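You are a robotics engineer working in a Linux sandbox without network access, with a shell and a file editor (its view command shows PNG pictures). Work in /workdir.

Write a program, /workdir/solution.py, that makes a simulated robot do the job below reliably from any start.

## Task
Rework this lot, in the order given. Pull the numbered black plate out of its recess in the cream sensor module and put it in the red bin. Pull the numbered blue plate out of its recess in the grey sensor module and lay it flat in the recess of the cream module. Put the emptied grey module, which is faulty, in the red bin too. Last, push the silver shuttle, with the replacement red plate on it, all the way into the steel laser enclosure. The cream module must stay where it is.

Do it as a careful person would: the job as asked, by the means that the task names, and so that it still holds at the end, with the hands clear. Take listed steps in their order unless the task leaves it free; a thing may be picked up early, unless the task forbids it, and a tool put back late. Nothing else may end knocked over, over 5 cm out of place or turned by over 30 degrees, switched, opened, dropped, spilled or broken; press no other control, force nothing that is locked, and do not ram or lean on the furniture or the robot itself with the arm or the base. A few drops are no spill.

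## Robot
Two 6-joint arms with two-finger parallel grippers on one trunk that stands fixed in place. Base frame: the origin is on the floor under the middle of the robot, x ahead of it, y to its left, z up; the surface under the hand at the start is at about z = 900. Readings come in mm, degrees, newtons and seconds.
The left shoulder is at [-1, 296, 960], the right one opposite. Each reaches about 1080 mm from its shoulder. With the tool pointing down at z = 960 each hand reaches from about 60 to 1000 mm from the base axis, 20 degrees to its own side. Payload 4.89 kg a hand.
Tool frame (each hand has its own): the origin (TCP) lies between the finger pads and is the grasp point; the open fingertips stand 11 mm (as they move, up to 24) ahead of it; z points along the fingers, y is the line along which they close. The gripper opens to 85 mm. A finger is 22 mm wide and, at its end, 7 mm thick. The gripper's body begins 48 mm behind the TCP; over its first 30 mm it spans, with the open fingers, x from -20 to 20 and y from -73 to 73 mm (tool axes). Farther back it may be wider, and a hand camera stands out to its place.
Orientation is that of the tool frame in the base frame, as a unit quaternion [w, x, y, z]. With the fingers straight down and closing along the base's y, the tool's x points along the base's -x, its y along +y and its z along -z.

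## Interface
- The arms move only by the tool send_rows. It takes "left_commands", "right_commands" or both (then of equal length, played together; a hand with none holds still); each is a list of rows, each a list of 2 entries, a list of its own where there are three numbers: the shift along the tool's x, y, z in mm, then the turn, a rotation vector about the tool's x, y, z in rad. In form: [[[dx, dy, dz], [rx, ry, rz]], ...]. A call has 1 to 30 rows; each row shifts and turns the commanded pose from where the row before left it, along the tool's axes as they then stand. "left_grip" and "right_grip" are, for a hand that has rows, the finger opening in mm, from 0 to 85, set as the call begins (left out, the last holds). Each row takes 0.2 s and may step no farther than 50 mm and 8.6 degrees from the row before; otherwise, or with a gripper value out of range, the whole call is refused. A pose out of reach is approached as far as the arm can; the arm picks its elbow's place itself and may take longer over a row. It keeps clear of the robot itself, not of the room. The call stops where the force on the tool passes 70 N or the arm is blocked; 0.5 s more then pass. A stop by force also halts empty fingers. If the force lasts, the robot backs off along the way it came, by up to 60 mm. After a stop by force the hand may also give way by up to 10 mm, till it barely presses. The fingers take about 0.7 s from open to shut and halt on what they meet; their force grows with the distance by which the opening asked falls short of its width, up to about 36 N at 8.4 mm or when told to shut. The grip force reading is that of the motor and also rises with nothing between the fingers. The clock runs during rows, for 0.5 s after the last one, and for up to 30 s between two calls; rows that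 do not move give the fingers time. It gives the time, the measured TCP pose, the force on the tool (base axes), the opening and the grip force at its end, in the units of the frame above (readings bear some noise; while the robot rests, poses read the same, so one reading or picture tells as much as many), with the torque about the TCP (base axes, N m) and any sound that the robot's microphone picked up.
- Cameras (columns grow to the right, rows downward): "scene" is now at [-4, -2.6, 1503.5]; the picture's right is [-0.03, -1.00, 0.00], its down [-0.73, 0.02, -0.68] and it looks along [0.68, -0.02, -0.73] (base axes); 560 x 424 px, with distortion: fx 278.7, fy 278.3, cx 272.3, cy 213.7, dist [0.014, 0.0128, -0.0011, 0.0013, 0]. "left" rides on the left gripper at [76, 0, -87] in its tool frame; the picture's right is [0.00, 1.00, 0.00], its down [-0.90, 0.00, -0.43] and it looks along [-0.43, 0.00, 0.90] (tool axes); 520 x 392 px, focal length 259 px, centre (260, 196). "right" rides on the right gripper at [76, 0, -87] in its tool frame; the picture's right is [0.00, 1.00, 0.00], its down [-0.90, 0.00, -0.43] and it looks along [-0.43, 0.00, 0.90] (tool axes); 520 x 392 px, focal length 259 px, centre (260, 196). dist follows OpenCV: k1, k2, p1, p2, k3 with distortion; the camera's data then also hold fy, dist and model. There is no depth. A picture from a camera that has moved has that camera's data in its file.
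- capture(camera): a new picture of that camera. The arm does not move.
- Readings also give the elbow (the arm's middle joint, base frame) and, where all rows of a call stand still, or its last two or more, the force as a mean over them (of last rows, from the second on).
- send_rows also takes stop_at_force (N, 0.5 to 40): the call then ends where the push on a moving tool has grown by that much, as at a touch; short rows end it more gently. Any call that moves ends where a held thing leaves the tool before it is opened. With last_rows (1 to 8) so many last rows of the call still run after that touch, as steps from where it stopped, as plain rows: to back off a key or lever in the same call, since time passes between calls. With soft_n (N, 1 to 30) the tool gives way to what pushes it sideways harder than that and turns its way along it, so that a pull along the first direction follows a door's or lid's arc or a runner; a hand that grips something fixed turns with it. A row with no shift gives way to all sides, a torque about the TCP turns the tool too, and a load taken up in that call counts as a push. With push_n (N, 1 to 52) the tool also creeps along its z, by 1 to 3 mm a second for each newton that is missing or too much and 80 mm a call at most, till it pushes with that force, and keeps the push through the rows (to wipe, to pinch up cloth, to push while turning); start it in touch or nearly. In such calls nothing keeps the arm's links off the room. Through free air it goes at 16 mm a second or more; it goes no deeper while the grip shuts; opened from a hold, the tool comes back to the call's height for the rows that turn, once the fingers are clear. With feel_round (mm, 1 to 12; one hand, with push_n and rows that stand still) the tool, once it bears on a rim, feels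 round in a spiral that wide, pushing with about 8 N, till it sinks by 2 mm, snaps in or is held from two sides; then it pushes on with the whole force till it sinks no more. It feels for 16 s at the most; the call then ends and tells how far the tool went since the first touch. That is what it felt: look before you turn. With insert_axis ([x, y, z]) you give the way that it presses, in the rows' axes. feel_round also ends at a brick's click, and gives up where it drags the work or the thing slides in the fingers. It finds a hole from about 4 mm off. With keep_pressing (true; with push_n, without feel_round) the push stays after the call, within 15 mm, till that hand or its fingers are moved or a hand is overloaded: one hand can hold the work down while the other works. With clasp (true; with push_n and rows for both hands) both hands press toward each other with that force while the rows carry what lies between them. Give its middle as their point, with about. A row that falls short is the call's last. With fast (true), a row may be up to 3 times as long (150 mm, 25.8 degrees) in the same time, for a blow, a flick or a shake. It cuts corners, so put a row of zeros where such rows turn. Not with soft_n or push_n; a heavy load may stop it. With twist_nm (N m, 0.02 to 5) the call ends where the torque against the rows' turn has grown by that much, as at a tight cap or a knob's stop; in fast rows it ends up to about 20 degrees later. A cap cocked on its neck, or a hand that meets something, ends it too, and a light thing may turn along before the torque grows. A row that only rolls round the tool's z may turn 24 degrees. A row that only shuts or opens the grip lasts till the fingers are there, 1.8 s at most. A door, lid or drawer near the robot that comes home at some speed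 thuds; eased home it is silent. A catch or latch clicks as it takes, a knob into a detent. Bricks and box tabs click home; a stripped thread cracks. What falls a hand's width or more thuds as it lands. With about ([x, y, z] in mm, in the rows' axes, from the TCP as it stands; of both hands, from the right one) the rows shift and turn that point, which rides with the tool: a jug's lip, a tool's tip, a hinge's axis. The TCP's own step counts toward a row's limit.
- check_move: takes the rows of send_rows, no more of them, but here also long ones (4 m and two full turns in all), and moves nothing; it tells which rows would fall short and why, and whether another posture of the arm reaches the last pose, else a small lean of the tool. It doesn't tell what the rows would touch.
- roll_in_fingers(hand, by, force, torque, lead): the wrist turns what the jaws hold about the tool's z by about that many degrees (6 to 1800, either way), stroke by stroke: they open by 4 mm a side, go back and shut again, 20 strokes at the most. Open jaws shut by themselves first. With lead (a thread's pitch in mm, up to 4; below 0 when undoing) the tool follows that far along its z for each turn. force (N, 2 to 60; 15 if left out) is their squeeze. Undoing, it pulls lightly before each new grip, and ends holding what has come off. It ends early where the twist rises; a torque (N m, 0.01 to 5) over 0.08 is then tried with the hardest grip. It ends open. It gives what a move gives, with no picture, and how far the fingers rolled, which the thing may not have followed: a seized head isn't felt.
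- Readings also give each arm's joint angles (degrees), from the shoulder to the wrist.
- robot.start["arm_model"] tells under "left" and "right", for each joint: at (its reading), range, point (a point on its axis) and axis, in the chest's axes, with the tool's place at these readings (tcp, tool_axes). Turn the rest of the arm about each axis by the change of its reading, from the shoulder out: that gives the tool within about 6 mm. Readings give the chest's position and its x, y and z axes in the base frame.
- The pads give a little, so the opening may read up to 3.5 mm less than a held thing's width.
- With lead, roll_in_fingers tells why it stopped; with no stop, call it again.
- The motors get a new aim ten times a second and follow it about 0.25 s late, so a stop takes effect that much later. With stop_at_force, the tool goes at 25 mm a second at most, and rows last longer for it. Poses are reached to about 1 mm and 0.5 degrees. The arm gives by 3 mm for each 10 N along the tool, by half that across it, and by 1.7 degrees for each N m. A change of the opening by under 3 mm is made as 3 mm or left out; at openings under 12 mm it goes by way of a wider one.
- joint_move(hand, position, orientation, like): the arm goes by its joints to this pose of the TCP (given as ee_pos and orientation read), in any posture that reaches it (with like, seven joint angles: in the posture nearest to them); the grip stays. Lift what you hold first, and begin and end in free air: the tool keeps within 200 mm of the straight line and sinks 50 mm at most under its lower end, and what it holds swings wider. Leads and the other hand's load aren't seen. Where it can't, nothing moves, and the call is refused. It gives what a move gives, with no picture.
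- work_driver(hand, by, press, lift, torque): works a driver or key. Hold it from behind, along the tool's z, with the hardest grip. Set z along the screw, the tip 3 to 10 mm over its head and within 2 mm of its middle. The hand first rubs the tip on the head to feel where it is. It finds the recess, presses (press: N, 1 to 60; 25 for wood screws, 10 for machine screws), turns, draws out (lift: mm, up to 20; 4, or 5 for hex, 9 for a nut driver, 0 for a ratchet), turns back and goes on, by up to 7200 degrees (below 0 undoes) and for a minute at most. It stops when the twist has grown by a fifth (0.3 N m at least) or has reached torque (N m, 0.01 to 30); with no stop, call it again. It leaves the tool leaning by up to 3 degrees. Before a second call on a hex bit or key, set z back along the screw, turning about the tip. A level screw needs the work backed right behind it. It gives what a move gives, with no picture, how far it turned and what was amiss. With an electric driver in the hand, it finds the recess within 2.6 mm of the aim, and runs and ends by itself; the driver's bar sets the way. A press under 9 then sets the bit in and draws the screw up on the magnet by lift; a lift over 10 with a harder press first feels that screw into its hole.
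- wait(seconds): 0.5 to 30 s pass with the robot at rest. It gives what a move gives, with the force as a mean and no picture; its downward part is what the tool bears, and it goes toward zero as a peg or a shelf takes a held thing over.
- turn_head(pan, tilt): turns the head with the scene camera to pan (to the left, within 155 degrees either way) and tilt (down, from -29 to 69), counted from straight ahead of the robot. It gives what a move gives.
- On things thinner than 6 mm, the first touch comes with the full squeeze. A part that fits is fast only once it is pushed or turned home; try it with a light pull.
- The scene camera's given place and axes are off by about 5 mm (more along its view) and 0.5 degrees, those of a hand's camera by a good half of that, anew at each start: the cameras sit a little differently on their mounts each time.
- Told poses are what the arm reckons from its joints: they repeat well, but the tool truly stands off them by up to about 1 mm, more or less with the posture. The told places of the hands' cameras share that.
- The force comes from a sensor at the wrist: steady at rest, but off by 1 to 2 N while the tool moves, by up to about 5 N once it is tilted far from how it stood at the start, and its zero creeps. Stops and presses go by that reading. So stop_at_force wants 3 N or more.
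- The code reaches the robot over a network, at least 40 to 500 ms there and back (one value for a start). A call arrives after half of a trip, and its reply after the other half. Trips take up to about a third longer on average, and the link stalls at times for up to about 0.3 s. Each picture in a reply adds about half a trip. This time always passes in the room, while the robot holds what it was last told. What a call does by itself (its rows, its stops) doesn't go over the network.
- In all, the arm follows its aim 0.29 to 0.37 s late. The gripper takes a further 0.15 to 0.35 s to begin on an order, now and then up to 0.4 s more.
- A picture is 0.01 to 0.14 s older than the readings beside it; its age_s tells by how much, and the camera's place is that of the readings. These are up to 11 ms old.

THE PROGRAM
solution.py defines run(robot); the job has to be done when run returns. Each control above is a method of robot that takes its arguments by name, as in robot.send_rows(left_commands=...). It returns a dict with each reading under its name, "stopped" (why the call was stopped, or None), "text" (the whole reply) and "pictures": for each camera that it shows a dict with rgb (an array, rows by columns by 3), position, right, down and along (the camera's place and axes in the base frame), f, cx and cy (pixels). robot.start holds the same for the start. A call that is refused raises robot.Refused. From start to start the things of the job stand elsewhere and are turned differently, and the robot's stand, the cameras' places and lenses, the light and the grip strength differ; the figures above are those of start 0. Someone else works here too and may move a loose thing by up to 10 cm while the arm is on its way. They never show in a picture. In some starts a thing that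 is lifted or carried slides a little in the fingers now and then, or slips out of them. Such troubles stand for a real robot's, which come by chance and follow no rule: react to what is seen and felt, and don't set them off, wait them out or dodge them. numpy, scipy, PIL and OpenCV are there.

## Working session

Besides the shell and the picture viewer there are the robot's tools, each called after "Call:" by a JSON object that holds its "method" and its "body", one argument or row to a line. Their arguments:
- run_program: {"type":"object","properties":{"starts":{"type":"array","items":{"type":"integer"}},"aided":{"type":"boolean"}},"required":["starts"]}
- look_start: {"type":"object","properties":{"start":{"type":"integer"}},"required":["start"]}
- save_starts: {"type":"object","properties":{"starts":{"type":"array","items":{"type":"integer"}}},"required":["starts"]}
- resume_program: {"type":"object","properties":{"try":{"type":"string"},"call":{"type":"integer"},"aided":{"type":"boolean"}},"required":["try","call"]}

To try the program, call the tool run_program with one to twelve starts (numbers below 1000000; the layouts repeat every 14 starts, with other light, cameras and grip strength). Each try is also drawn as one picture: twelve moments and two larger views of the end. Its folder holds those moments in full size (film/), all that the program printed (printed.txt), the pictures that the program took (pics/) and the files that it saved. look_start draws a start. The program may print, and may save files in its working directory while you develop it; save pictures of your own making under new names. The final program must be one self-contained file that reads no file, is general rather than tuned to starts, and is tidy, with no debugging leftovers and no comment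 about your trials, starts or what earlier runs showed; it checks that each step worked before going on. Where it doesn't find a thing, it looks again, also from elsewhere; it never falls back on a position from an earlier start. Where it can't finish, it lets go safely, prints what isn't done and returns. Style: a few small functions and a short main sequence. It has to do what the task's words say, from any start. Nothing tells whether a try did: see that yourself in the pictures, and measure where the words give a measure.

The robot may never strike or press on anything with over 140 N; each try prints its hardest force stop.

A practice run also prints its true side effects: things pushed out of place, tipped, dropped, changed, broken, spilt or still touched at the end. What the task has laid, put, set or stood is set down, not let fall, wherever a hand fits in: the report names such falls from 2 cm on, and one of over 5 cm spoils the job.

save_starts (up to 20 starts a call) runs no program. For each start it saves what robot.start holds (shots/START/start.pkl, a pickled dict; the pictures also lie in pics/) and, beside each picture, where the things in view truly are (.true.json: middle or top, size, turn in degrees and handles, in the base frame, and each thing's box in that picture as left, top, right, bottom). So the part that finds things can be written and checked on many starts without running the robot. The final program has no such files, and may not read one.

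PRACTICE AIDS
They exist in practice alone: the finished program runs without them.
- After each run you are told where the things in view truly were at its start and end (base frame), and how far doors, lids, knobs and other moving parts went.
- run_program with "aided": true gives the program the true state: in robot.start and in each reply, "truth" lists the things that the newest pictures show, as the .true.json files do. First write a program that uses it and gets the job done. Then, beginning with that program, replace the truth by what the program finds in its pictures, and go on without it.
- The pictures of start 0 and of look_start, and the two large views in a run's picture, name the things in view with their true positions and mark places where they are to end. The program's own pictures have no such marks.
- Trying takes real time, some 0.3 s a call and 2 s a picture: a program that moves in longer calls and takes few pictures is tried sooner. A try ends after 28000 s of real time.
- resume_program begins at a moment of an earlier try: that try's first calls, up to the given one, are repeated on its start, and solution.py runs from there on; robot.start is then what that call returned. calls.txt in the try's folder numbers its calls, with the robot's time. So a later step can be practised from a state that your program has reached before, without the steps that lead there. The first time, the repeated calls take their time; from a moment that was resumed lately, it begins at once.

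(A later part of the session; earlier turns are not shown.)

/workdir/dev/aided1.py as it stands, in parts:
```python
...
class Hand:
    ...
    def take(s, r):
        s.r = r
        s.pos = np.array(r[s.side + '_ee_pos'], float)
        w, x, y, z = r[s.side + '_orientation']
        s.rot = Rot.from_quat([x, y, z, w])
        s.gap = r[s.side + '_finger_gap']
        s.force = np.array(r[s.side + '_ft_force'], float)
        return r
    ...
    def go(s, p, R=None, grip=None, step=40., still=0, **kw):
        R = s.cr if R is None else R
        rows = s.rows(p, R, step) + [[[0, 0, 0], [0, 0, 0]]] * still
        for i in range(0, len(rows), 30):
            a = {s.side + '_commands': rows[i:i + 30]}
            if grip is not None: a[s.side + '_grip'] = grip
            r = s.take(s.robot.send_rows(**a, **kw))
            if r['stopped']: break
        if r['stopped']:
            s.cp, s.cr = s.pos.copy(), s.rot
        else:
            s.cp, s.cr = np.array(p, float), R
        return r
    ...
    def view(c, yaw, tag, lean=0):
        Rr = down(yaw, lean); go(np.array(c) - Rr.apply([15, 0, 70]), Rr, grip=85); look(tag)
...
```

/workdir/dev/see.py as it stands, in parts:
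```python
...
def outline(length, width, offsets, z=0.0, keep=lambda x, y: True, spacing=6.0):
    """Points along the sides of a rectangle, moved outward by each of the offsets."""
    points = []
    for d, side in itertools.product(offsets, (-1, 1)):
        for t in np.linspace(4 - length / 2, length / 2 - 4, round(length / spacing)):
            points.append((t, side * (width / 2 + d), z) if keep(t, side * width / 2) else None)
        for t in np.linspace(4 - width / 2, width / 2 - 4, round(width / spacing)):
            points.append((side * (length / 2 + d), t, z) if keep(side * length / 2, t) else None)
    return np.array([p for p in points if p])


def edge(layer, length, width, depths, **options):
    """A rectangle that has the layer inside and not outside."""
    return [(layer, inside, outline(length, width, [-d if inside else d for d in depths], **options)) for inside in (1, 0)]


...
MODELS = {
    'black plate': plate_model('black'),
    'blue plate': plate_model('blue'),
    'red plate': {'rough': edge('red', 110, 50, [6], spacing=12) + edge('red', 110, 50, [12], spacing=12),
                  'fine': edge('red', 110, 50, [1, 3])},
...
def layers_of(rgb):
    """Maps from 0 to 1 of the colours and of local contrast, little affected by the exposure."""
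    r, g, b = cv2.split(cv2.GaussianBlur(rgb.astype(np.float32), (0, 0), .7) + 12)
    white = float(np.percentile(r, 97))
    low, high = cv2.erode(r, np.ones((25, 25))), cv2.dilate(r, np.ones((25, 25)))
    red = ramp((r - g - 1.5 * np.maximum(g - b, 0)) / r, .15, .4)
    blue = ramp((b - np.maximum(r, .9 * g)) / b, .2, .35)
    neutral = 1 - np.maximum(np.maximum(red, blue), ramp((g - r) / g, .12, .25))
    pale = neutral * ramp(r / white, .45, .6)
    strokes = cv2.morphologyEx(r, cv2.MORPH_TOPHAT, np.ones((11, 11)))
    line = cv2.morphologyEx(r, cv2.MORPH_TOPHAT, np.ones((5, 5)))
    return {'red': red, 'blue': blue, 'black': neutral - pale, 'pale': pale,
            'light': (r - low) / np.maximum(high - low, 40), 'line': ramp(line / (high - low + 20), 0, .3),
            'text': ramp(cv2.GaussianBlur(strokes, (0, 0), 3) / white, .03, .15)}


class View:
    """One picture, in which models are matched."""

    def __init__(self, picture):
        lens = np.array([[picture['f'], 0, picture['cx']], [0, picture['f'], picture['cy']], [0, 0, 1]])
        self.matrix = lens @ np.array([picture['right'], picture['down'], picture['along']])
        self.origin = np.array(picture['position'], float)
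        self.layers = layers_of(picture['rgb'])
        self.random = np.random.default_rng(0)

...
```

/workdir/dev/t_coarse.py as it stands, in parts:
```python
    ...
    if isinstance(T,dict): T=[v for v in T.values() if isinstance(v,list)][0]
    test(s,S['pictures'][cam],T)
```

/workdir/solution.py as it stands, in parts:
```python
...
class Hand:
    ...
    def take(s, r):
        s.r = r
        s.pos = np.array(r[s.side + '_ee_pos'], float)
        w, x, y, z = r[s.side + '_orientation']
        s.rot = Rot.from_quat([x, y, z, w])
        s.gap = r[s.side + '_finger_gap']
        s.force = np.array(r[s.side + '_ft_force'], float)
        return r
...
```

View /tmp/s.png

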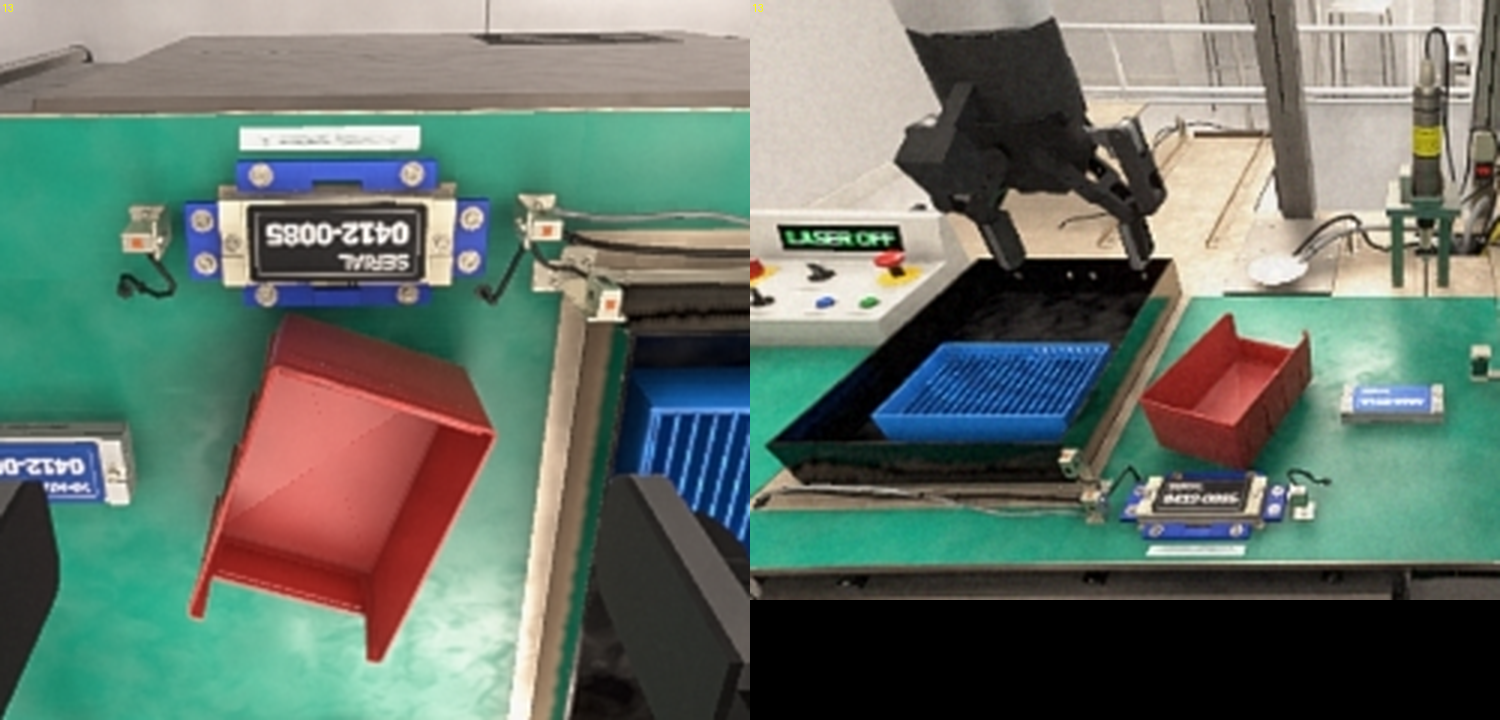

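```bash
cd /workdir && cat > dev/main.py <<'E'
"""Rework a lot of sensor modules with the left arm, guided by its hand camera and by touch.

Lengths are in mm and angles in degrees. The pose of a thing is [x, y, z, yaw, pitch, roll] of the middle
of its top in the base frame; its own x runs along its length.
"""
import itertools

import cv2
import numpy as np
from scipy.spatial.transform import Rotation as Rot

UP = np.array([0.0, 0.0, 1.0])
TRAVEL = 145      # height of the TCP over the table for looking and carrying
OVERHANG = 7.5    # how far a plate is slid off the middle of its module to get a finger beside it
HAND_ROOM = 82    # free width that the rocking hand needs beside the middle of a module
HANDLE = 179      # from the shuttle's handle to the middle of the red plate
STROKE = 150      # the shuttle's way into the enclosure
TRIES = 7


class Unfinished(Exception):
    """A step that cannot be completed."""


# ---------------------------------------------------------------- geometry

def heading(yaw):
    return np.array([np.cos(np.radians(yaw)), np.sin(np.radians(yaw)), 0.0])


def wrap(angle, period=180):
    return (angle + period / 2) % period - period / 2


def turn_of(pose):
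    return Rot.from_euler('ZYX', pose[..., 3:], degrees=True)


def point_of(pose, along=0.0, across=0.0):
    return pose[:3] + along * heading(pose[3]) + across * heading(pose[3] + 90)


def local(pose, points):
    """Points as (along, across, up) from a level thing."""
    return (points - pose[:3]) @ np.array([heading(pose[3]), heading(pose[3] + 90), UP]).T


def apart(one, other):
    return np.linalg.norm(one[:2] - other[:2])


def tilt_of(pose):
    return np.hypot(pose[4], pose[5])


def ramp(value, low, high):
    return np.clip((value - low) / (high - low), 0, 1)


# ---------------------------------------------------------------- what the things look like
# A model is a list of (picture layer, wanted or not, points on the thing).

def outline(length, width, offsets, z=0.0, keep=lambda x, y: True, spacing=6.0):
    """Points along the sides of a rectangle, moved outward by each of the offsets."""
    points = []
    for d, side in itertools.product(offsets, (-0.5, 0.5)):
        points += [(x, side * (width + 2 * d), z) for x in np.linspace(4 - length / 2, length / 2 - 4, round(length / spacing))
                   if keep(x, side * width)]
        points += [(side * (length + 2 * d), y, z) for y in np.linspace(4 - width / 2, width / 2 - 4, round(width / spacing))
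                   if keep(side * length, y)]
    return np.array(points)


def edge(layer, length, width, depths, **options):
    """A rectangle that has the layer inside and not outside."""
    return [(layer, True, outline(length, width, [-d for d in depths], **options)),
            (layer, False, outline(length, width, depths, **options))]


def patch(length, width, x=0.0, y=0.0):
    return np.array([(x + a * length, y + b * width, 0) for a in np.linspace(-.5, .5, 6) for b in np.linspace(-.5, .5, 3)])


def plate_look(colour):
    """A numbered plate: white text and a thin white border line on its colour."""
    beside_line = outline(98.4, 39.6, [-2, 2, 4])
    return {'rough': edge(colour, 112, 52, [4], spacing=12) + [('text', True, patch(30, 22, x)) for x in (-20, 20)]
            + [(colour, False, patch(4, 40, x)) for x in (-62, 62)],
            'fine': [('line', True, outline(98.4, 39.6, [0], spacing=1.5)), ('light', False, beside_line), (colour, True, beside_line)],
            'levels': (25, 4), 'spread': [3, 3, 3, 2, 3, 3], 'sure': 0.35}


def module_look(in_nest):
    """A module: two pale end pads, with or without the nest's blue blocks beside it."""
    nest = [('blue', in_nest, np.vstack([patch(60, 6, y=y) for y in (-42, 42)]))]
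    return {'rough': [('pale', True, patch(6, 40, x)) for x in (-64, 64)] + nest
            + [('pale', False, outline(142, 54, [d], spacing=12)) for d in (4, 9)],
            'fine': edge('light', 142, 54, [.6, 1.5, 3], keep=lambda x, y: abs(x) > 58 and abs(y) > 9, spacing=2.5),
            'levels': (26,), 'spread': [2, 2, 3, 1.5, 0, 0], 'sure': 0.45}


LOOKS = {
    'black plate': plate_look('black'),
    'blue plate': plate_look('blue'),
    'cream module': module_look(True),
    'grey module': module_look(False),
    'nest': {'rough': [('blue', True, patch(70, 8, y=y)) for y in (-39, 39)] + [('blue', False, patch(130, 40))]
             + [('blue', True, patch(12, 34, x)) for x in (-84, 84)], 'levels': (14,)},
    'red plate': {'rough': edge('red', 110, 50, [6], spacing=12) + edge('red', 110, 50, [12], spacing=12),
                  'fine': edge('red', 110, 50, [1, 3]), 'levels': (57,), 'spread': [3, 3, 0, 2, 0, 0], 'sure': 0.6},
    'bin': {'rough': [('red', True, patch(150, 100))] + edge('red', 198, 139, [9], spacing=16),
            'fine': edge('red', 198, 139, [.7, 2, 5], keep=lambda x, y: x > -99)
            + edge('red', 194, 125, [.7, 2, 5], z=-37, keep=lambda x, y: x == -97),
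            'levels': (90,), 'spread': [4, 3, 2, 2, 0, 0], 'sure': 0.3},
}


def layers_of(rgb):
    """Maps from 0 to 1 of the colours and of local contrast, little affected by the exposure."""
    r, g, b = cv2.split(cv2.GaussianBlur(rgb.astype(np.float32), (0, 0), .7) + 12)
    white = float(np.percentile(r, 97))
    low, high = cv2.erode(r, np.ones((25, 25))), cv2.dilate(r, np.ones((25, 25)))
    red = ramp((r - g - 1.5 * np.maximum(g - b, 0)) / r, .15, .4)
    blue = ramp((b - np.maximum(r, .9 * g)) / b, .2, .35)
    neutral = 1 - np.maximum(np.maximum(red, blue), ramp((g - r) / g, .12, .25))
    pale = neutral * ramp(r / white, .45, .6)
    strokes, line = (cv2.morphologyEx(r, cv2.MORPH_TOPHAT, np.ones((size, size))) for size in (11, 5))
    return {'red': red, 'blue': blue, 'black': neutral - pale, 'pale': pale,
            'light': (r - low) / np.maximum(high - low, 40), 'line': ramp(line / (high - low + 20), 0, .3),
            'text': ramp(cv2.GaussianBlur(strokes, (0, 0), 3) / white, .03, .15)}


class View:
    """One picture, in which models are matched."""

    def __init__(self, picture, camera_shift=0.0):
        lens = np.array([[picture['f'], 0, picture['cx']], [0, picture['f'], picture['cy']], [0, 0, 1]])
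        self.matrix = lens @ np.array([picture['right'], picture['down'], picture['along']])
        self.origin = np.array(picture['position'], float) + camera_shift
        self.size = picture['rgb'].shape[1::-1]
        self.layers = layers_of(picture['rgb'])
        self.random = np.random.default_rng(0)

    def rate(self, model, poses):
        """How well the model fits at each of the poses, from 0 to 1."""
        turns = (self.matrix @ turn_of(poses).as_matrix()).astype(np.float32)
        shifts = ((poses[:, :3] - self.origin) @ self.matrix.T).astype(np.float32)
        score = 1
        for layer, wanted, points in model:
            u, v, w = np.moveaxis(turns @ points.T.astype(np.float32) + shifts[:, :, None], 1, 0)
            w = np.maximum(w, 1)
            share = cv2.remap(self.layers[layer], u / w, v / w, cv2.INTER_LINEAR).mean(1)
            score = score * (share if wanted else 1 - share)
        return score

    def refine(self, model, pose, spread, rounds=16, first=3000):
        """Cross-entropy search round a pose; gives (score, pose)."""
        cloud = pose + self.random.normal(size=(first, 6)) * spread
        for _ in range(rounds):
            best = cloud[np.argsort(self.rate(model, cloud))[-50:]]
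            pose = best.mean(0)
            cloud = pose + self.random.normal(size=(400, 50)) @ (best - pose) * .165
        return self.rate(model, pose[None])[0], pose

    def scan(self, model, centre, reach):
        """The three likeliest (score, pose) of a level thing within reach of a centre, the best first."""
        steps, yaws = np.arange(-reach, reach + 1, 7.0), np.arange(0, 180, 12)
        poses = np.array([(centre[0] + x, centre[1] + y, centre[2], 0, 0, 0) for x in steps for y in steps])
        seen = (poses[:, :3] - self.origin) @ self.matrix.T
        poses = poses[np.all((seen[:, :2] > 0) & (seen[:, :2] < seen[:, 2:] * self.size), 1)]
        if not len(poses):
            return []
        scores = np.array([self.rate(model, poses + [0, 0, 0, yaw, 0, 0]) for yaw in yaws])
        poses[:, 3], scores, found = yaws[scores.argmax(0)], scores.max(0), []
        for _ in range(3):
            best = poses[scores.argmax()]
            found.append(self.refine(model, best, [4, 4, 0, 6, 0, 0], rounds=4, first=400))
            scores[np.linalg.norm(poses[:, :2] - best[:2], axis=1) < 40] = -1
        return sorted(found, key=lambda item: -item[0])

    def fit(self, name, guesses):
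        """The exact pose of a thing that is near one of the guesses, or None."""
        look = LOOKS[name]
        flips = (0, 180) if name == 'bin' else (0,)
        fits = [self.refine(look['fine'], guess + [0, 0, 0, flip, 0, 0], look['spread']) for guess in guesses for flip in flips]
        score, pose = max(fits, key=lambda item: item[0], default=(0, None))
        return pose if score > look['sure'] else None


# ---------------------------------------------------------------- the arm

def downward(yaw, roll=0.0):
    """Fingers down and closing across the heading; a roll lowers the finger on its left."""
    return Rot.from_euler('ZX', [yaw, -roll], degrees=True) * Rot.from_quat([0, 1, 0, 0])


def tip_reach(gap):
    """How far the fingertips stand ahead of the TCP at an opening."""
    return np.sqrt(57.15 ** 2 - (gap / 2 - 5.2) ** 2) - 32.2


class Arm:
    """Straight moves of one hand to poses in the base frame."""

    def __init__(self, robot, side):
        self.robot, self.side = robot, side
        self.read(robot.start)
        self.aim = self.position, self.rotation

    def read(self, reply):
        w, x, y, z = reply[self.side + '_orientation']
        self.position, self.rotation = np.array(reply[self.side + '_ee_pos'], float), Rot.from_quat([x, y, z, w])
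        self.gap = reply[self.side + '_finger_gap']

    def move(self, position, rotation=None, grip=None, step=40.0, rest=0, pressing=False, **options):
        """Gives True if the move ran to its end. A pressing hand goes on from its aim, not from where it stands."""
        start, turn = self.aim if pressing else (self.position, self.rotation)
        position, rotation = np.array(position, float), self.aim[1] if rotation is None else rotation
        twist = (turn.inv() * rotation).as_rotvec()
        count = int(np.ceil(max(1, np.linalg.norm(position - start) / step, np.degrees(np.linalg.norm(twist)) / 8)))
        rows = [[(turn * Rot.from_rotvec(twist * i / count)).inv().apply((position - start) / count).tolist(), (twist / count).tolist()]
                for i in range(count)] + [[[0, 0, 0], [0, 0, 0]]] * rest
        if grip is not None:
            options[self.side + '_grip'] = float(grip)
        for i in range(0, len(rows), 30):
            reply = self.robot.send_rows(**{self.side + '_commands': rows[i:i + 30]}, **options)
            self.read(reply)
            if reply['stopped']:
                self.aim = self.position, self.rotation
                return False
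        self.aim = position, rotation
        return True

    def grip(self, gap):
        self.move(self.aim[0], grip=gap, rest=3, pressing=True)

    def touch(self, depth):
        """Goes down gently; gives True if something was met within the depth."""
        return not self.move(self.aim[0] - depth * UP, step=2, pressing=True, stop_at_force=3)

    def tip_height(self):
        """The height of the higher fingertip."""
        return max((self.position + self.rotation.apply([0, y * self.gap, tip_reach(self.gap)]))[2] for y in (-.5, .5))

    def yaw(self):
        x, y, _ = self.rotation.apply([-1, 0, 0])
        return np.degrees(np.arctan2(y, x))

    def easy_yaw(self, yaw):
        """Of the two hand turns that suit a thing, the nearer one that the wrist does with ease."""
        return min((y for y in wrap(yaw) + np.array([-180, 0, 180]) if -125 <= y <= 75), key=lambda y: abs(y - self.yaw()))

    def holds(self):
        return 47.5 < self.gap < 56 and self.closed

    closed = False


# ---------------------------------------------------------------- finding things

class Station:
    """The working arm, and where the things were last seen."""

    def __init__(self, robot):
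        self.robot, self.arm = robot, Arm(robot, 'left')
        self.table = 900.0
        self.camera_shift = np.zeros(3)
        self.places = {}
        self.view = None

    def snap(self, camera='left'):
        shift = self.arm.rotation.apply(self.camera_shift) if camera == 'left' else 0.0
        self.view = View(self.robot.capture(camera=camera)['pictures'][camera], shift)
        return self.view

    def rise(self):
        if self.arm.position[2] < self.table + TRAVEL - 5:
            self.arm.move([*self.arm.position[:2], self.table + TRAVEL], step=20)

    def hover(self, place, yaw, higher=0.0):
        """Takes the hand over a place; a load keeps its grip, an empty hand opens."""
        self.rise()
        loaded = self.arm.holds()
        return self.arm.move([place[0], place[1], self.table + TRAVEL + higher], downward(yaw),
                             grip=None if loaded else 85, step=25 if loaded else 40, rest=1)

    def candidates(self, name, centre, reach):
        found = [item for level in LOOKS[name]['levels']
                 for item in self.view.scan(LOOKS[name]['rough'], [*centre[:2], self.table + level], reach)]
        return sorted(found, key=lambda item: -item[0])

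    def survey(self, name, least):
        """Finds a thing roughly, anywhere on the bench, from one lookout after another."""
        for lookout in ('same', 'scene', (470, 130, 0), 'scene', (560, 40, -90), (500, 260, 0), 'scene', (600, 160, 45)):
            if lookout == 'scene':
                self.snap('scene')
            elif lookout != 'same':
                self.hover(lookout, lookout[2], higher=185)
                self.snap()
            for score, pose in self.candidates(name, (600, 50), 500)[:1]:
                if score > least:
                    self.places[name] = pose
                    return pose
        raise Unfinished(f'the {name} was not found')

    def find(self, name, turn=0):
        """Follows a thing from where it was last seen until it lies right under the hand."""
        last = guess = self.places[name]
        for other_side in (0, 90, 45, None):
            for _ in range(4):
                self.hover(guess, self.arm.easy_yaw(guess[3] + turn))
                self.snap()
                pose = self.view.fit(name, [guess] + [pose for _, pose in self.candidates(name, guess, 120)[:3]])
                if pose is None:
                    break
                settled = apart(pose, self.arm.position) < 12 and abs(wrap(pose[3] + turn - self.arm.yaw())) < 12
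                self.places[name] = guess = pose
                if settled:
                    return pose
            if other_side is not None:
                self.hover(last, self.arm.easy_yaw(last[3] + other_side), higher=170)
                self.snap()
                guess = next((pose for score, pose in self.candidates(name, last, 170) if score > .1), last)
        raise Unfinished(f'the {name} was not found')

    def in_hand(self, name):
        """The pose of the held thing; where it can't be made out, it is taken to sit in the middle of the grip."""
        guess = np.array([*self.arm.position - 13 * UP, self.arm.yaw(), 0, 0])
        pose = self.view.fit(name, [guess, guess + [0, 0, -6, 0, 0, 0], guess + [0, 0, 6, 0, 0, 0]])
        return guess if pose is None else pose


def calibrate(station):
    """Learns how the hand camera sits, from two opposite views of the black plate and a touch on it."""
    arm = station.arm
    first, rotation = station.find('black plate'), arm.rotation
    station.hover(first, wrap(arm.yaw() + 90, 360) + 90 if False else arm.yaw() - 180 * np.sign(arm.yaw()))
    second = station.snap().fit('black plate', [first])
    if second is None:
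        raise Unfinished('the black plate was not seen from its other end')
    plate = np.array([*(first[:3] + second[:3]) / 2, *first[3:]])
    arm.move(plate[:3] + (tip_reach(20) + 9) * UP, downward(first[3] + 180 * round((arm.yaw() - first[3]) / 180)), grip=20, step=25, rest=1)
    if not arm.touch(20):
        raise Unfinished('the black plate was not felt where it was seen')
    plate[2] = arm.tip_height()
    station.camera_shift = rotation.inv().apply(plate[:3] - first[:3])
    station.table = plate[2] - 24.5
    station.places['black plate'] = station.places['cream module'] = plate
E
echo
```

```text
(no output)
```

```bash
cd /workdir && python - <<'E'
s=open('dev/main.py').read()
s=s[:s.index('# ---------------------------------------------------------------- the arm')]
s=s.replace('''class Unfinished(Exception):
    """A step that cannot be completed."""
''','''class Unfinished(Exception):
    """A step cannot be completed."""


class Slipped(Exception):
    """The held thing has left the fingers."""
''')
s=s.replace("""keep=lambda x, y: abs(x) > 58 and abs(y) > 9, spacing=2.5),
            'levels': (26,), 'spread': [2, 2, 3, 1.5, 0, 0], 'sure': 0.45}""","""keep=lambda x, y: abs(x) > 58 and abs(y) > 9, spacing=2.5) + nest,
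            'levels': (26,), 'spread': [2, 2, 3, 1.5, 0, 0], 'sure': 0.4}""")
a=s.index("    white = float(np.percentile(r, 97))");b=s.index("class View")
s=s[:a]+'''    grey = np.minimum(np.minimum(r, g), b)
    white = float(np.percentile(grey, 98))
    low, high = cv2.erode(grey, np.ones((25, 25))), cv2.dilate(grey, np.ones((25, 25)))
    red = ramp((r - g - 1.5 * np.maximum(g - b, 0)) / r, .15, .4)
    blue = ramp((b - np.maximum(r, .9 * g)) / b, .2, .35)
    neutral = 1 - np.maximum(np.maximum(red, blue), ramp((g - r) / g, .12, .25))
    pale = neutral * ramp(grey / white, .4, .55)
    strokes, line = (cv2.morphologyEx(grey, cv2.MORPH_TOPHAT, np.ones((size, size))) for size in (11, 5))
    return {'red': red, 'blue': blue, 'black': neutral - pale, 'pale': pale,
            'light': (grey - low) / np.maximum(high - low, 40), 'line': ramp(line / (high - low + 20), 0, .3),
            'text': ramp(cv2.GaussianBlur(strokes, (0, 0), 3) / white, .03, .15)}


'''+s[b:]
s+='''# ---------------------------------------------------------------- the arm

def downward(yaw, roll=0.0):
    """Fingers down and closing across the heading; a roll lowers the finger on its left."""
    return Rot.from_euler('ZX', [yaw, -roll], degrees=True) * Rot.from_quat([0, 1, 0, 0])


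def tip_reach(gap):
    """How far the fingertips stand ahead of the TCP at an opening."""
    return np.sqrt(57.15 ** 2 - (gap / 2 - 5.2) ** 2) - 32.2


class Arm:
    """Straight moves of one hand to poses in the base frame."""

    def __init__(self, robot, side):
        self.robot, self.side, self.loaded = robot, side, False
        self.read(robot.start)
        self.aim = self.position, self.rotation

    def read(self, reply):
        w, x, y, z = reply[self.side + '_orientation']
        self.position, self.rotation = np.array(reply[self.side + '_ee_pos'], float), Rot.from_quat([x, y, z, w])
        self.gap = reply[self.side + '_finger_gap']

    def move(self, position, rotation=None, grip=None, step=40.0, rest=0, pressing=False, **options):
        """Gives True if the move ran to its end. A pressing hand goes on from its aim, not from where it stands."""
        start, turn = self.aim if pressing else (self.position, self.rotation)
        position, rotation = np.array(position, float), self.aim[1] if rotation is None else rotation
        shift, twist = position - start, (turn.inv() * rotation).as_rotvec()
        count = int(np.ceil(max(1, np.linalg.norm(shift) / step, np.degrees(np.linalg.norm(twist)) / 8)))
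        rows = [[(turn * Rot.from_rotvec(twist * i / count)).inv().apply(shift / count).tolist(), (twist / count).tolist()]
                for i in range(count)] + [[[0, 0, 0], [0, 0, 0]]] * rest
        if grip is not None:
            options[self.side + '_grip'] = float(grip)
        for i in range(0, len(rows), 30):
            reply = self.robot.send_rows(**{self.side + '_commands': rows[i:i + 30]}, **options)
            self.read(reply)
            self.aim = (self.position, self.rotation) if reply['stopped'] else (position, rotation)
            if self.loaded and self.gap < 47.5:
                self.loaded = False
                raise Slipped
            if reply['stopped']:
                return False
        return True

    def grip(self, gap):
        self.move(self.aim[0], grip=gap, rest=3, pressing=True)

    def take_hold(self):
        self.grip(40)
        self.loaded = True

    def let_go(self):
        self.loaded = False
        self.grip(self.gap + 6)

    def touch(self, depth):
        """Goes down gently; gives True if something was met within the depth."""
        return not self.move(self.aim[0] - depth * UP, step=2, pressing=True, stop_at_force=3)

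    def tip_height(self):
        """The height of the higher fingertip."""
        return max((self.position + self.rotation.apply([0, y * self.gap, tip_reach(self.gap)]))[2] for y in (-.5, .5))

    def yaw(self):
        x, y, _ = self.rotation.apply([-1, 0, 0])
        return np.degrees(np.arctan2(y, x))

    def easy_yaw(self, yaw):
        """Of the two turns of the hand that suit a thing, the nearer one that the wrist makes with ease."""
        return min((y for y in wrap(yaw) + np.array([-180, 0, 180]) if -125 <= y <= 75), key=lambda y: abs(y - self.yaw()))


# ---------------------------------------------------------------- finding things

class Station:
    """The working arm, the newest picture, and where the things were last seen."""

    def __init__(self, robot):
        self.robot, self.arm = robot, Arm(robot, 'left')
        self.table, self.camera_shift = 900.0, np.zeros(3)
        self.places, self.view = {}, None

    def snap(self, camera='left'):
        shift = self.arm.rotation.apply(self.camera_shift) if camera == 'left' else 0.0
        self.view = View(self.robot.capture(camera=camera)['pictures'][camera], shift)
        return self.view

    def rise(self):
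        if self.arm.position[2] < self.table + TRAVEL - 5:
            self.arm.move([*self.arm.position[:2], self.table + TRAVEL], step=20)

    def hover(self, place, yaw, higher=0.0):
        """Takes the hand over a place, clear of the things on the bench; an empty hand opens."""
        arm = self.arm
        self.rise()
        if abs(yaw - arm.yaw()) > 170:
            arm.move(arm.position, downward((yaw + arm.yaw()) / 2))
        arm.move([place[0], place[1], self.table + TRAVEL + higher], downward(yaw),
                 grip=None if arm.loaded else 85, step=25 if arm.loaded else 40, rest=1)

    def guesses(self, name, centre, reach, least=0.0):
        """Likely poses of a thing in the newest picture, the best first."""
        found = [item for level in LOOKS[name]['levels']
                 for item in self.view.scan(LOOKS[name]['rough'], [*centre[:2], self.table + level], reach)]
        return [pose for score, pose in sorted(found, key=lambda item: -item[0]) if score > least][:3]

    def survey(self, least):
        """Finds things roughly, anywhere on the bench, going from lookout to lookout till each has its least score."""
        missing = list(least)
        for (x, y, yaw), camera in itertools.product(LOOKOUTS, ('left', 'scene')):
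            if camera == 'left':
                self.hover((x, y), yaw, higher=185)
            self.snap(camera)
            for name in list(missing):
                for pose in self.guesses(name, (600, 50), 450, least[name])[:1]:
                    self.places[name] = pose
                    missing.remove(name)
            if not missing:
                return
        raise Unfinished('not found: ' + ', '.join(missing))

    def find(self, name, turn=0):
        """Follows a thing from where it was last seen till it lies right under the hand; gives its pose."""
        arm, last, guess = self.arm, self.places[name], self.places[name]
        for other_side in (0, 90, 45, 135):
            for _ in range(4):
                self.hover(guess, arm.easy_yaw(guess[3] + turn))
                pose = self.snap().fit(name, [guess] + self.guesses(name, guess, 120))
                if pose is None:
                    break
                self.places[name] = guess = pose
                if apart(pose, arm.position) < 12 and abs(wrap(pose[3] + turn - arm.yaw())) < 12:
                    return pose
            self.hover(last, arm.easy_yaw(last[3] + other_side), higher=170)
            self.snap()
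            guess = (self.guesses(name, last, 170, 0.1) + [last])[0]
        raise Unfinished(f'the {name} was not found')

    def module_under(self, plate):
        """Name and pose of the module that a plate lies on in the newest picture, turned the way of the hand."""
        for name in ('cream module', 'grey module'):
            module = self.view.fit(name, [plate] + self.guesses(name, plate, 35)[:1])
            if module is not None and abs(plate[2] - module[2]) < 8 and abs(wrap(plate[3] - module[3])) < 20:
                module[3] = self.arm.easy_yaw(module[3])
                self.places[name] = module
                return name, module
        return None, None

    def in_hand(self, name):
        """The pose of the held thing in the newest picture; unseen, it is taken to sit in the middle of the grip."""
        guesses = [np.array([*self.arm.position - depth * UP, self.arm.yaw(), 0, 0]) for depth in (12, 6, 18)]
        pose = self.view.fit(name, guesses)
        return guesses[0] if pose is None else pose


def calibrate(station):
    """Learns how the hand camera sits and how high the table is, from two opposite views of the black plate and a touch."""
    arm = station.arm
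    first, rotation = station.find('black plate'), arm.rotation
    station.hover(first, arm.yaw() - np.copysign(180, arm.yaw()))
    second = station.snap().fit('black plate', [first])
    if second is None:
        raise Unfinished('the black plate was not seen from its other end')
    middle = (first[:3] + second[:3]) / 2
    arm.grip(20)
    arm.move(middle + (tip_reach(20) + 10) * UP, step=25, rest=1)
    if not arm.touch(22):
        raise Unfinished('the black plate was not felt where it was seen')
    middle[2] = arm.tip_height()
    station.camera_shift = rotation.inv().apply(middle - first[:3])
    station.table = middle[2] - 24.5
    station.places['black plate'][:3] = middle


# ---------------------------------------------------------------- picking up

def bin_beside(station, module):
    """How far across from the middle of a module the bin's rim is, at the place of the hand; signed."""
    bin_ = station.places['bin']
    rim = local(module, bin_[:3] + turn_of(bin_).apply(outline(198, 139, [0], spacing=3)))
    beside = rim[np.abs(rim[:, 0]) < 20, 1]
    return min(beside, key=abs, default=np.copysign(999, rim[:, 1].mean()))


def make_room(station, module):
    """Slides the bin a little aside if the hand would brush it at this module; gives True if the hand has left."""
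    arm = station.arm
    if abs(bin_beside(station, module)) >= HAND_ROOM:
        return False
    bin_ = station.find('bin')
    beside = bin_beside(station, module)
    if abs(beside) < HAND_ROOM:
        wall = min((point_of(bin_, across=y) for y in (-68, 68)), key=lambda point: apart(point, station.places['blue plate']))
        shift = np.copysign(min(HAND_ROOM + 4 - abs(beside), 38), beside) * heading(module[3] + 90)
        arm.move([*wall[:2], arm.position[2]], downward(arm.easy_yaw(bin_[3])), grip=26, rest=4)
        if arm.move(wall + 2 * UP, step=5, stop_at_force=5):
            arm.grip(0)
            arm.move(arm.aim[0] + shift, step=4, rest=1, pressing=True, stop_at_force=15)
            arm.grip(20)
        station.find('bin')
    return True


def fingers_at(module, side, along, across, z, roll, gap):
    """The TCP pose with the fingertips' middle over a point of a module and the higher tip at z."""
    rotation = downward(module[3], side * roll)
    tips = point_of(module, along, side * across)
    tips[2] = z - gap / 2 * abs(np.sin(np.radians(roll)))
    return tips - rotation.apply([0, 0, tip_reach(gap)]), rotation


def slide_plate(station, name, module, side, goal):
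    """Drags a plate with one fingertip to the middle of its recess, or `goal` to one side of that."""
    arm, plate = station.arm, station.places[name]
    arm.grip(56)
    arm.move(*fingers_at(module, side, 0, 12, plate[2] + 14, 6, 56), step=25, rest=1)
    for _ in range(4):
        plate = station.snap().fit(name, [plate, station.places[name]])
        if plate is None:
            return False
        along, across, _ = local(module, plate[:3]) * [1, side, 1]
        if abs(along) < 1.5 and abs(across - goal) < 1.5:
            return True
        start = 12 + max(across, 0)
        arm.move(*fingers_at(module, side, along, start, plate[2] + 5, 6, 56), step=10, rest=1)
        if not arm.touch(12):
            return False
        pressed = arm.tip_height() - 1
        arm.move(*fingers_at(module, side, along, start, pressed, 6, 56), pressing=True)
        arm.move(*fingers_at(module, side, 0, start + goal - across, pressed, 6, 56), step=3, rest=1, pressing=True)
        arm.move(arm.aim[0] + 8 * UP, pressing=True, rest=1)
        plate = np.array([*point_of(module, 0, side * goal), module[3], 0, 0])
    return False


def rock_out(arm, module, side, roll):
    """Takes a plate that overhangs its module: each finger in turn dips past the lid's edge, for a deep grip."""
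    def go(across, z, lean, gap=50, **options):
        arm.move(*fingers_at(module, side, 0, across, z, lean, gap), **options)

    lid = module[2] - 3
    go(6, lid + 6, roll, gap=56, rest=1)
    if not arm.touch(11) or arm.tip_height() > lid + 2.2:
        return False
    lid = arm.tip_height()
    arm.grip(46)
    go(6, lid - .7, 0, pressing=True)
    go(-6, lid - .5, 0, step=5, pressing=True)
    go(-6, lid - 1.5, -roll, rest=3, pressing=True)
    arm.take_hold()
    go(0, lid + 20, 0, step=10)
    return True


def pinch_up(arm, plate):
    """Takes a plate from a flat top by its edges, with the fingertips pressed on that top."""
    arm.grip(58)
    arm.move(plate[:3] + (tip_reach(58) + 10) * UP, downward(arm.easy_yaw(plate[3])), step=5, stop_at_force=5)
    if not arm.touch(20):
        return False
    arm.take_hold()
    arm.move(arm.position + 20 * UP, step=5)
    return True


def away_from_bin(station, module):
    return -np.sign(bin_beside(station, module))


def take_plate(station, name):
    """Picks up the plate under the hand; gives True if it is held."""
    plate = station.places[name]
    base, module = station.module_under(plate)
    if module is None:
        return pinch_up(station.arm, plate)
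    if make_room(station, module):
        return False
    side = away_from_bin(station, module)
    return slide_plate(station, name, module, side, OVERHANG) and rock_out(station.arm, module, side, ROLLS[base])


def take_module(station, name):
    """Picks up the module under the hand; gives True if it is held."""
    arm, module = station.arm, station.places[name]
    if make_room(station, module):
        return False
    arm.grip(68)
    arm.move(module[:3] + (tip_reach(68) + 12) * UP, downward(arm.easy_yaw(module[3])), step=25, rest=1)
    again = station.snap().fit(name, [module])
    if again is None or apart(again, module) > 4:
        return False
    if not arm.move(module[:3] + (tip_reach(54) - 16) * UP, step=5, stop_at_force=6):
        return False
    arm.take_hold()
    return True


# ---------------------------------------------------------------- putting down

def put_in_bin(station, name):
    """Sets the held thing down in the middle of the bin: a plate crosswise, a module lengthwise."""
    arm, turn = station.arm, 90 if 'plate' in name else 0
    for _ in range(3):
        bin_ = station.find('bin', turn)
        load = station.in_hand(name)
        hanging = max(tip_reach(arm.gap), arm.position[2] - load[2] + (3 if turn else 27))
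        along = local(np.array([*arm.position, arm.yaw()]), load[:3])[0]
        yaw = arm.easy_yaw(bin_[3] + turn)
        x, y, _ = bin_[:3] - along * heading(yaw)
        arm.move([x, y, arm.position[2]], downward(yaw), step=25, rest=1)
        if arm.move([x, y, station.table + 18 + hanging], step=5, stop_at_force=5) and arm.touch(30):
            station.places[name] = np.array([*bin_[:2], arm.position[2] - 20, yaw, 0, 0])
            arm.let_go()
            return
    raise Unfinished(f'the {name} meets something on its way into the bin')


def lay_in_recess(station, name):
    """Lays the held plate into the recess of the cream module."""
    arm, cream = station.arm, station.places['cream module']
    station.hover(cream, arm.easy_yaw(cream[3]))
    arm.move(cream[:3] + (tip_reach(50) + 14) * UP, step=15, rest=1)
    station.snap()
    plate = station.in_hand(name)
    arm.move(arm.position + (cream[:3] - plate[:3]) * [1, 1, 0] - 6 * UP, downward(arm.yaw() + wrap(cream[3] - plate[3])), rest=1)
    arm.touch(18)
    station.places[name] = cream.copy()
    arm.let_go()


def lies_in_bin(station, name):
    bin_ = station.view.fit('bin', [station.places['bin']])
    return bin_ is not None and bool(np.all(np.abs(local(bin_, station.places[name][:3]) + 60 * UP) < [80, 55, 45]))


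def lies_in_recess(station, name):
    """Tells whether the plate lies flat in the cream module; one that is a little off is slid into place."""
    for _ in range(3):
        plate = station.places[name]
        base, module = station.module_under(plate)
        if base != 'cream module' or abs(wrap(plate[3] - module[3])) > 3.5:
            return False
        if np.all(np.abs(local(module, plate[:3])) < [1.7, 2.0, 2.5]):
            return True
        slide_plate(station, name, module, away_from_bin(station, module), 0)
        station.find(name)
    return False


# ---------------------------------------------------------------- the steps

def transfer(station, name, take, put, is_there):
    """Takes a thing and puts it down, again from wherever it falls, till it is seen where it belongs."""
    arm = station.arm
    for attempt in range(TRIES + 1):
        station.find(name)
        if is_there(station, name):
            return
        try:
            if attempt < TRIES and take(station, name):
                put(station, name)
        except Slipped:
            station.places[name] = np.array([*arm.position[:2], station.places[name][2], arm.yaw(), 0, 0])
    raise Unfinished(f'the {name} could not be put in its place')


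def prepare(station):
    Arm(station.robot, 'right').move([230, -320, 1280], downward(0))
    station.survey({'nest': 0.09, 'blue plate': 0.55, 'bin': 0.45, 'red plate': 0.7})
    station.places['black plate'] = station.places['nest'] + [0, 0, 10, 0, 0, 0]
    calibrate(station)
    station.find('bin')


def bin_black_plate(station):
    transfer(station, 'black plate', take_plate, put_in_bin, lies_in_bin)


def move_blue_plate(station):
    transfer(station, 'blue plate', take_plate, lay_in_recess, lies_in_recess)


def bin_grey_module(station):
    transfer(station, 'grey module', take_module, put_in_bin, lies_in_bin)


def see_shuttle(station, guess):
    """The pose of the red plate, turned toward the enclosure, from over the bench in front of it."""
    guess[3] += 180 * (local(guess, station.places['nest'][:3])[0] > 0)
    for back, higher in ((HANDLE - 30, 40), (HANDLE, 90), (HANDLE + 60, 40)):
        station.hover(point_of(station.places['red plate'], -back), wrap(guess[3], 360), higher)
        plate = station.snap().fit('red plate', [guess] + station.guesses('red plate', guess, 60)[:1])
        if plate is not None:
            plate[3] = guess[3] + wrap(plate[3] - guess[3])
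            return plate
    raise Unfinished('the shuttle was not found')


def push_shuttle(station):
    """Pushes the shuttle by its handle, with shut fingers, till it stands at its stop."""
    arm = station.arm
    plate = station.places['red plate'] = see_shuttle(station, station.places['red plate'])
    start, way = point_of(plate, -HANDLE - 45), heading(plate[3])
    start[2] = station.table + 95
    arm.move(start + 60 * UP, downward(wrap(plate[3], 360)), grip=0, rest=3)
    if not arm.move(start, step=5, stop_at_force=6):
        raise Unfinished("the way to the shuttle's handle is blocked")
    for _ in range(10):
        if not arm.move(arm.aim[0] + 21 * way, step=4, pressing=True, stop_at_force=12):
            break
    pushed = (arm.position - start) @ way - 21.5
    arm.move(arm.position - 30 * way, step=10)
    station.hover(arm.position, arm.yaw(), 40)
    home = np.array([*point_of(plate, STROKE), *plate[3:]])
    if abs(pushed - STROKE) > 12 or station.snap().rate([('red', True, patch(30, 30, -30))], home[None])[0] < 0.6:
        raise Unfinished('the shuttle did not go all the way in')


def withdraw(station):
    """Sets down what is still held, and takes the hand clear."""
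    arm = station.arm
    try:
        if arm.loaded:
            arm.move([*arm.position[:2], station.table + 15], step=3, stop_at_force=4)
            arm.let_go()
    except Slipped:
        print('What the hand held has slipped out.')
    station.hover((450, 100), -45, higher=150)


def run(robot):
    station = Station(robot)
    steps = [(prepare, 'finding the things'), (bin_black_plate, 'black plate into the bin'),
             (move_blue_plate, 'blue plate into the cream module'), (bin_grey_module, 'grey module into the bin'),
             (push_shuttle, 'shuttle into the enclosure')]
    try:
        while steps:
            steps[0][0](station)
            del steps[0]
    except (Unfinished, robot.Refused) as trouble:
        print(f'Stopped: {trouble}. Not done: ' + '; '.join(title for _, title in steps) + '.')
    withdraw(station)
'''
s=s.replace("TRIES = 7\n","TRIES = 8\nROLLS = {'cream module': 8, 'grey module': 11}    # rocking angle; the nest leaves less room for it\nLOOKOUTS = ((470, 110, 0), (560, 40, -90), (520, 240, 0), (600, 160, 45))    # x, y and yaw of the hand\n")
open('dev/main.py','w').write(s)
E
cat > dev/debug_tail.py <<'E'


# ================= development wrapper =================
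import pickle as _pk, functools as _ft, traceback as _tb
_log = open('log.txt', 'w'); _data = []; _t = [0.0]; _truth = [None]
np.set_printoptions(precision=1, suppress=True, floatmode='fixed', linewidth=200)
def _P(*a): print(f'{_t[0]:6.1f}', *a, file=_log, flush=True)
class _Spy:
    def __init__(s, r): s._r = r; s.start = r.start; s.Refused = r.Refused
    def send_rows(s, **k):
        r = s._r.send_rows(**k); _t[0] = r['t']
        h = [l.strip() for l in r['text'].split('\n') if 'heard' in l]
        if r['stopped'] or h: _P('    stop' if r['stopped'] else '    sound', (r['stopped'] or '')[:70] if 'as was asked' not in (r['stopped'] or '') else 'touch', h or '', np.array(r['left_ee_pos']), 'gap', r['left_finger_gap'], 'F', r['left_ft_force'])
        return r
    def capture(s, **k):
        r = s._r.capture(**k); _t[0] = r['t']; _truth[0] = r.get('truth')
        _data.append(dict(n=len(_data), t=r['t'], cam=k['camera'], pic=r['pictures'][k['camera']], truth=r.get('truth'), pos=np.array(r['left_ee_pos']), quat=r['left_orientation'], gap=r['left_finger_gap'], fits=[]))
        return r
    def __getattr__(s, n): return getattr(s._r, n)
_TN = {'black plate': ('marked plate', 1.5), 'blue plate': ('marked plate', 1.5), 'cream module': ('sensor module', 13.5), 'grey module': ('sensor module', 13.5), 'bin': ('reject bin', 45), 'red plate': ('blank plate', 2)}
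_fit, _refine = View.fit, View.refine
def _refine2(self, *a, **k):
    o = _refine(self, *a, **k); self.scores = getattr(self, 'scores', []) + [o[0]]; return o
def _fit2(self, name, guesses):
    self.scores = []; p = _fit(self, name, guesses); e = ''
    _data[-1]['origin'] = self.origin; _data[-1]['fits'].append((name, [g.copy() for g in guesses], None if p is None else p.copy()))
    ts = [t for t in (_truth[0] or []) if t['name'] == _TN[name][0]]
    if p is not None and ts:
        t = min(ts, key=lambda t: np.linalg.norm(p[:3] - t['centre']))
        e = f"err {p[:3] - t['centre'] - UP * _TN[name][1]} yaw {wrap(p[3] - t['yaw'] - 90 * (name == 'bin')):.1f} tilt {t['tilt']}"
    _P(f'  #{len(_data) - 1} fit', name, p, 'score', ' '.join(f'{x:.2f}' for x in sorted(self.scores)[::-1][:4]), e)
    return p
View.fit, View.refine = _fit2, _refine2
def _trace(f):
    @_ft.wraps(f)
    def g(*a, **k):
        _P(f.__name__, *[x for x in a if isinstance(x, (str, int, float))])
        try: o = f(*a, **k)
        except Exception as e: _P(f.__name__, 'RAISED', repr(e)); raise
        if isinstance(o, (bool, np.bool_)): _P(f.__name__, '->', o)
        if f.__name__ == 'calibrate': _P('shift', a[0].camera_shift, 'table', round(a[0].table, 1), {k: v[:4] for k, v in a[0].places.items()})
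        return o
    return g
for _n in 'calibrate make_room slide_plate rock_out pinch_up take_module put_in_bin lay_in_recess lies_in_bin lies_in_recess push_shuttle withdraw'.split():
    if _n in globals(): globals()[_n] = _trace(globals()[_n])
_run = run
def run(robot):
    try: _run(_Spy(robot))
    except Exception: _P(_tb.format_exc()); raise
    finally: _pk.dump(_data, open('data.pkl', 'wb'))
E
cat dev/main.py dev/debug_tail.py > solution.py; python -c "
import ast;ast.parse(open('solution.py').read())"; wc dev/main.py
```

```text
  640  3584 29214 dev/main.py
```

Call:
{"method": "run_program", "body": {
  "starts": [13,6],
  "aided": true
}}

```text
start 13: the program crashed; ended at 4 s after 3 calls; force stops 0; side effects: none; picture: runs/012_start13/film.png
truly, at the start (base frame, mm): marked plate middle [475.0, 251.0, 923.0], turned -90.0 degrees; reject bin middle [641.0, 247.0, 945.0], turned 71.0 degrees; marked plate middle [640.0, 30.0, 925.0], turned -90.0 degrees; recess of the cream module top [475.0, 251.0, 922.0], turned -90.0 degrees; sensor module middle [640.0, 30.0, 913.0], turned -90.0 degrees; marking shuttle middle [661.0, -234.0, 948.0], slid to 150.0 (shut 0.0, open 150.0); sensor module middle [475.0, 251.0, 911.0], turned -90.0 degrees; laser shutter middle [664.0, -331.0, 1098.0], slid to 99.2 (shut 0.0, open 100.0); blank plate middle [660.0, -270.0, 955.0], turned -90.0 degrees; right lid screw of the cream module middle [475.0, 187.0, 928.0], turned to 0.0 degrees (shut 0.0, open 1800.0)
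truly, at the end (base frame, mm): marked plate middle [475.0, 251.0, 923.0], turned -90.0 degrees; reject bin middle [641.0, 247.0, 945.0], turned 71.0 degrees; marked plate middle [640.0, 30.0, 925.0], turned -90.0 degrees; recess of the cream module top [475.0, 251.0, 922.0], turned -90.0 degrees; sensor module middle [640.0, 30.0, 913.0], turned -90.0 degrees; marking shuttle middle [661.0, -234.0, 948.0], slid to 150.0 (shut 0.0, open 150.0); sensor module middle [475.0, 251.0, 911.0], turned -90.0 degrees; left lid screw of the cream module middle [475.0, 315.0, 928.0], turned to 0.0 degrees (shut 0.0, open 1800.0)
truly, parts that move: marking shuttle slides from 0 (shut) to 150 (open) mm: 150 at the start, 150 to 150 on the way, 150 at the end; laser shutter slides from 0 (shut) to 100 (open) mm: 99.2 at the start, 99.2 to 99.2 on the way, 99.2 at the end; right lid screw of the cream module turns from 0 (shut) to 1800 (open) degrees: 0 at the start, 0 to 0 on the way, 0 at the end; left lid screw of the cream module turns from 0 (shut) to 1800 (open) degrees: 0 at the start, 0 to 0 on the way, 0 at the end
Traceback (most recent call last):
  File "solution.py", line 688, in run
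    try: _run(_Spy(robot))
         ~~~~^^^^^^^^^^^^^
  File "solution.py", line 636, in run
    steps[0][0](station)
    ~~~~~~~~~~~^^^^^^^^^
  File "solution.py", line 567, in prepare
    station.survey({'nest': 0.09, 'blue plate': 0.55, 'bin': 0.45, 'red plate': 0.7})
    ~~~~~~~~~~~~~~^^^^^^^^^^^^^^^^^^^^^^^^^^^^^^^^^^^^^^^^^^^^^^^^^^^^^^^^^^^^^^^^^^^
  File "solution.py", line 311, in survey
    self.snap(camera)
    ~~~~~~~~~^^^^^^^^
  File "solution.py", line 283, in snap
    self.view = View(self.robot.capture(camera=camera)['pictures'][camera], shift)
                     ~~~~~~~~~~~~~~~~~~^^^^^^^^^^^^^^^
  File "solution.py", line 656, in capture
    r = s._r.capture(**k); _t[0] = r['t']; _truth[0] = r.get('truth')
                                   ~^^^^^
KeyError: 't'

start 6: the program crashed; ended at 4 s after 3 calls; force stops 0; side effects: none; picture: runs/012_start6/film.png
truly, at the start (base frame, mm): marked plate middle [475.0, 201.0, 923.0], turned -90.0 degrees; reject bin middle [807.0, 261.0, 945.0], turned 88.0 degrees; marked plate middle [640.0, -20.0, 925.0], turned -90.0 degrees; recess of the cream module top [475.0, 201.0, 922.0], turned -90.0 degrees; sensor module middle [640.0, -20.0, 913.0], turned -90.0 degrees; marking shuttle middle [661.0, -284.0, 948.0], slid to 150.0 (shut 0.0, open 150.0); sensor module middle [475.0, 201.0, 911.0], turned -90.0 degrees; laser shutter middle [664.0, -381.0, 1098.0], slid to 99.2 (shut 0.0, open 100.0); blank plate middle [660.0, -320.0, 955.0], turned -90.0 degrees
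truly, at the end (base frame, mm): marked plate middle [475.0, 201.0, 923.0], turned -90.0 degrees; reject bin middle [807.0, 261.0, 945.0], turned 88.0 degrees; marked plate middle [640.0, -20.0, 925.0], turned -90.0 degrees; recess of the cream module top [475.0, 201.0, 922.0], turned -90.0 degrees; sensor module middle [640.0, -20.0, 913.0], turned -90.0 degrees; marking shuttle middle [661.0, -284.0, 948.0], slid to 150.0 (shut 0.0, open 150.0); sensor module middle [475.0, 201.0, 911.0], turned -90.0 degrees; right lid screw of the cream module middle [475.0, 137.0, 928.0], turned to 0.0 degrees (shut 0.0, open 1800.0)
truly, parts that move: marking shuttle slides from 0 (shut) to 150 (open) mm: 150 at the start, 150 to 150 on the way, 150 at the end; laser shutter slides from 0 (shut) to 100 (open) mm: 99.2 at the start, 99.2 to 99.2 on the way, 99.2 at the end; right lid screw of the cream module turns from 0 (shut) to 1800 (open) degrees: 0 at the start, 0 to 0 on the way, 0 at the end
Traceback (most recent call last):
  File "solution.py", line 688, in run
    try: _run(_Spy(robot))
         ~~~~^^^^^^^^^^^^^
  File "solution.py", line 636, in run
    steps[0][0](station)
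    ~~~~~~~~~~~^^^^^^^^^
  File "solution.py", line 567, in prepare
    station.survey({'nest': 0.09, 'blue plate': 0.55, 'bin': 0.45, 'red plate': 0.7})
    ~~~~~~~~~~~~~~^^^^^^^^^^^^^^^^^^^^^^^^^^^^^^^^^^^^^^^^^^^^^^^^^^^^^^^^^^^^^^^^^^^
  File "solution.py", line 311, in survey
    self.snap(camera)
    ~~~~~~~~~^^^^^^^^
  File "solution.py", line 283, in snap
    self.view = View(self.robot.capture(camera=camera)['pictures'][camera], shift)
                     ~~~~~~~~~~~~~~~~~~^^^^^^^^^^^^^^^
  File "solution.py", line 656, in capture
    r = s._r.capture(**k); _t[0] = r['t']; _truth[0] = r.get('truth')
                                   ~^^^^^
KeyError: 't'
```

```bash
cd /workdir && python - <<'E'
s=open('dev/debug_tail.py').read()
s=s.replace("r = s._r.send_rows(**k); _t[0] = r['t']","r = s.last = s._r.send_rows(**k); _t[0] = r['t']")
s=s.replace("r = s._r.capture(**k); _t[0] = r['t']; _truth[0] = r.get('truth')","r = s._r.capture(**k); _truth[0] = r.get('truth'); l = s.last")
s=s.replace("t=r['t'], cam","t=l['t'], cam").replace("pos=np.array(r['left_ee_pos']), quat=r['left_orientation'], gap=r['left_finger_gap']","pos=np.array(l['left_ee_pos']), quat=l['left_orientation'], gap=l['left_finger_gap']")
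s=s.replace("s.start = r.start;","s.start = s.last = r.start;")
open('dev/debug_tail.py','w').write(s)
E
cat > dev/build.sh <<'E'
cd /workdir && cat dev/main.py "$@" dev/debug_tail.py > solution.py && python -m pyflakes dev/main.py 2>/dev/null; python -c "import ast;ast.parse(open('/workdir/solution.py').read())"
E
sh dev/build.sh
```

```text
(no output)
```

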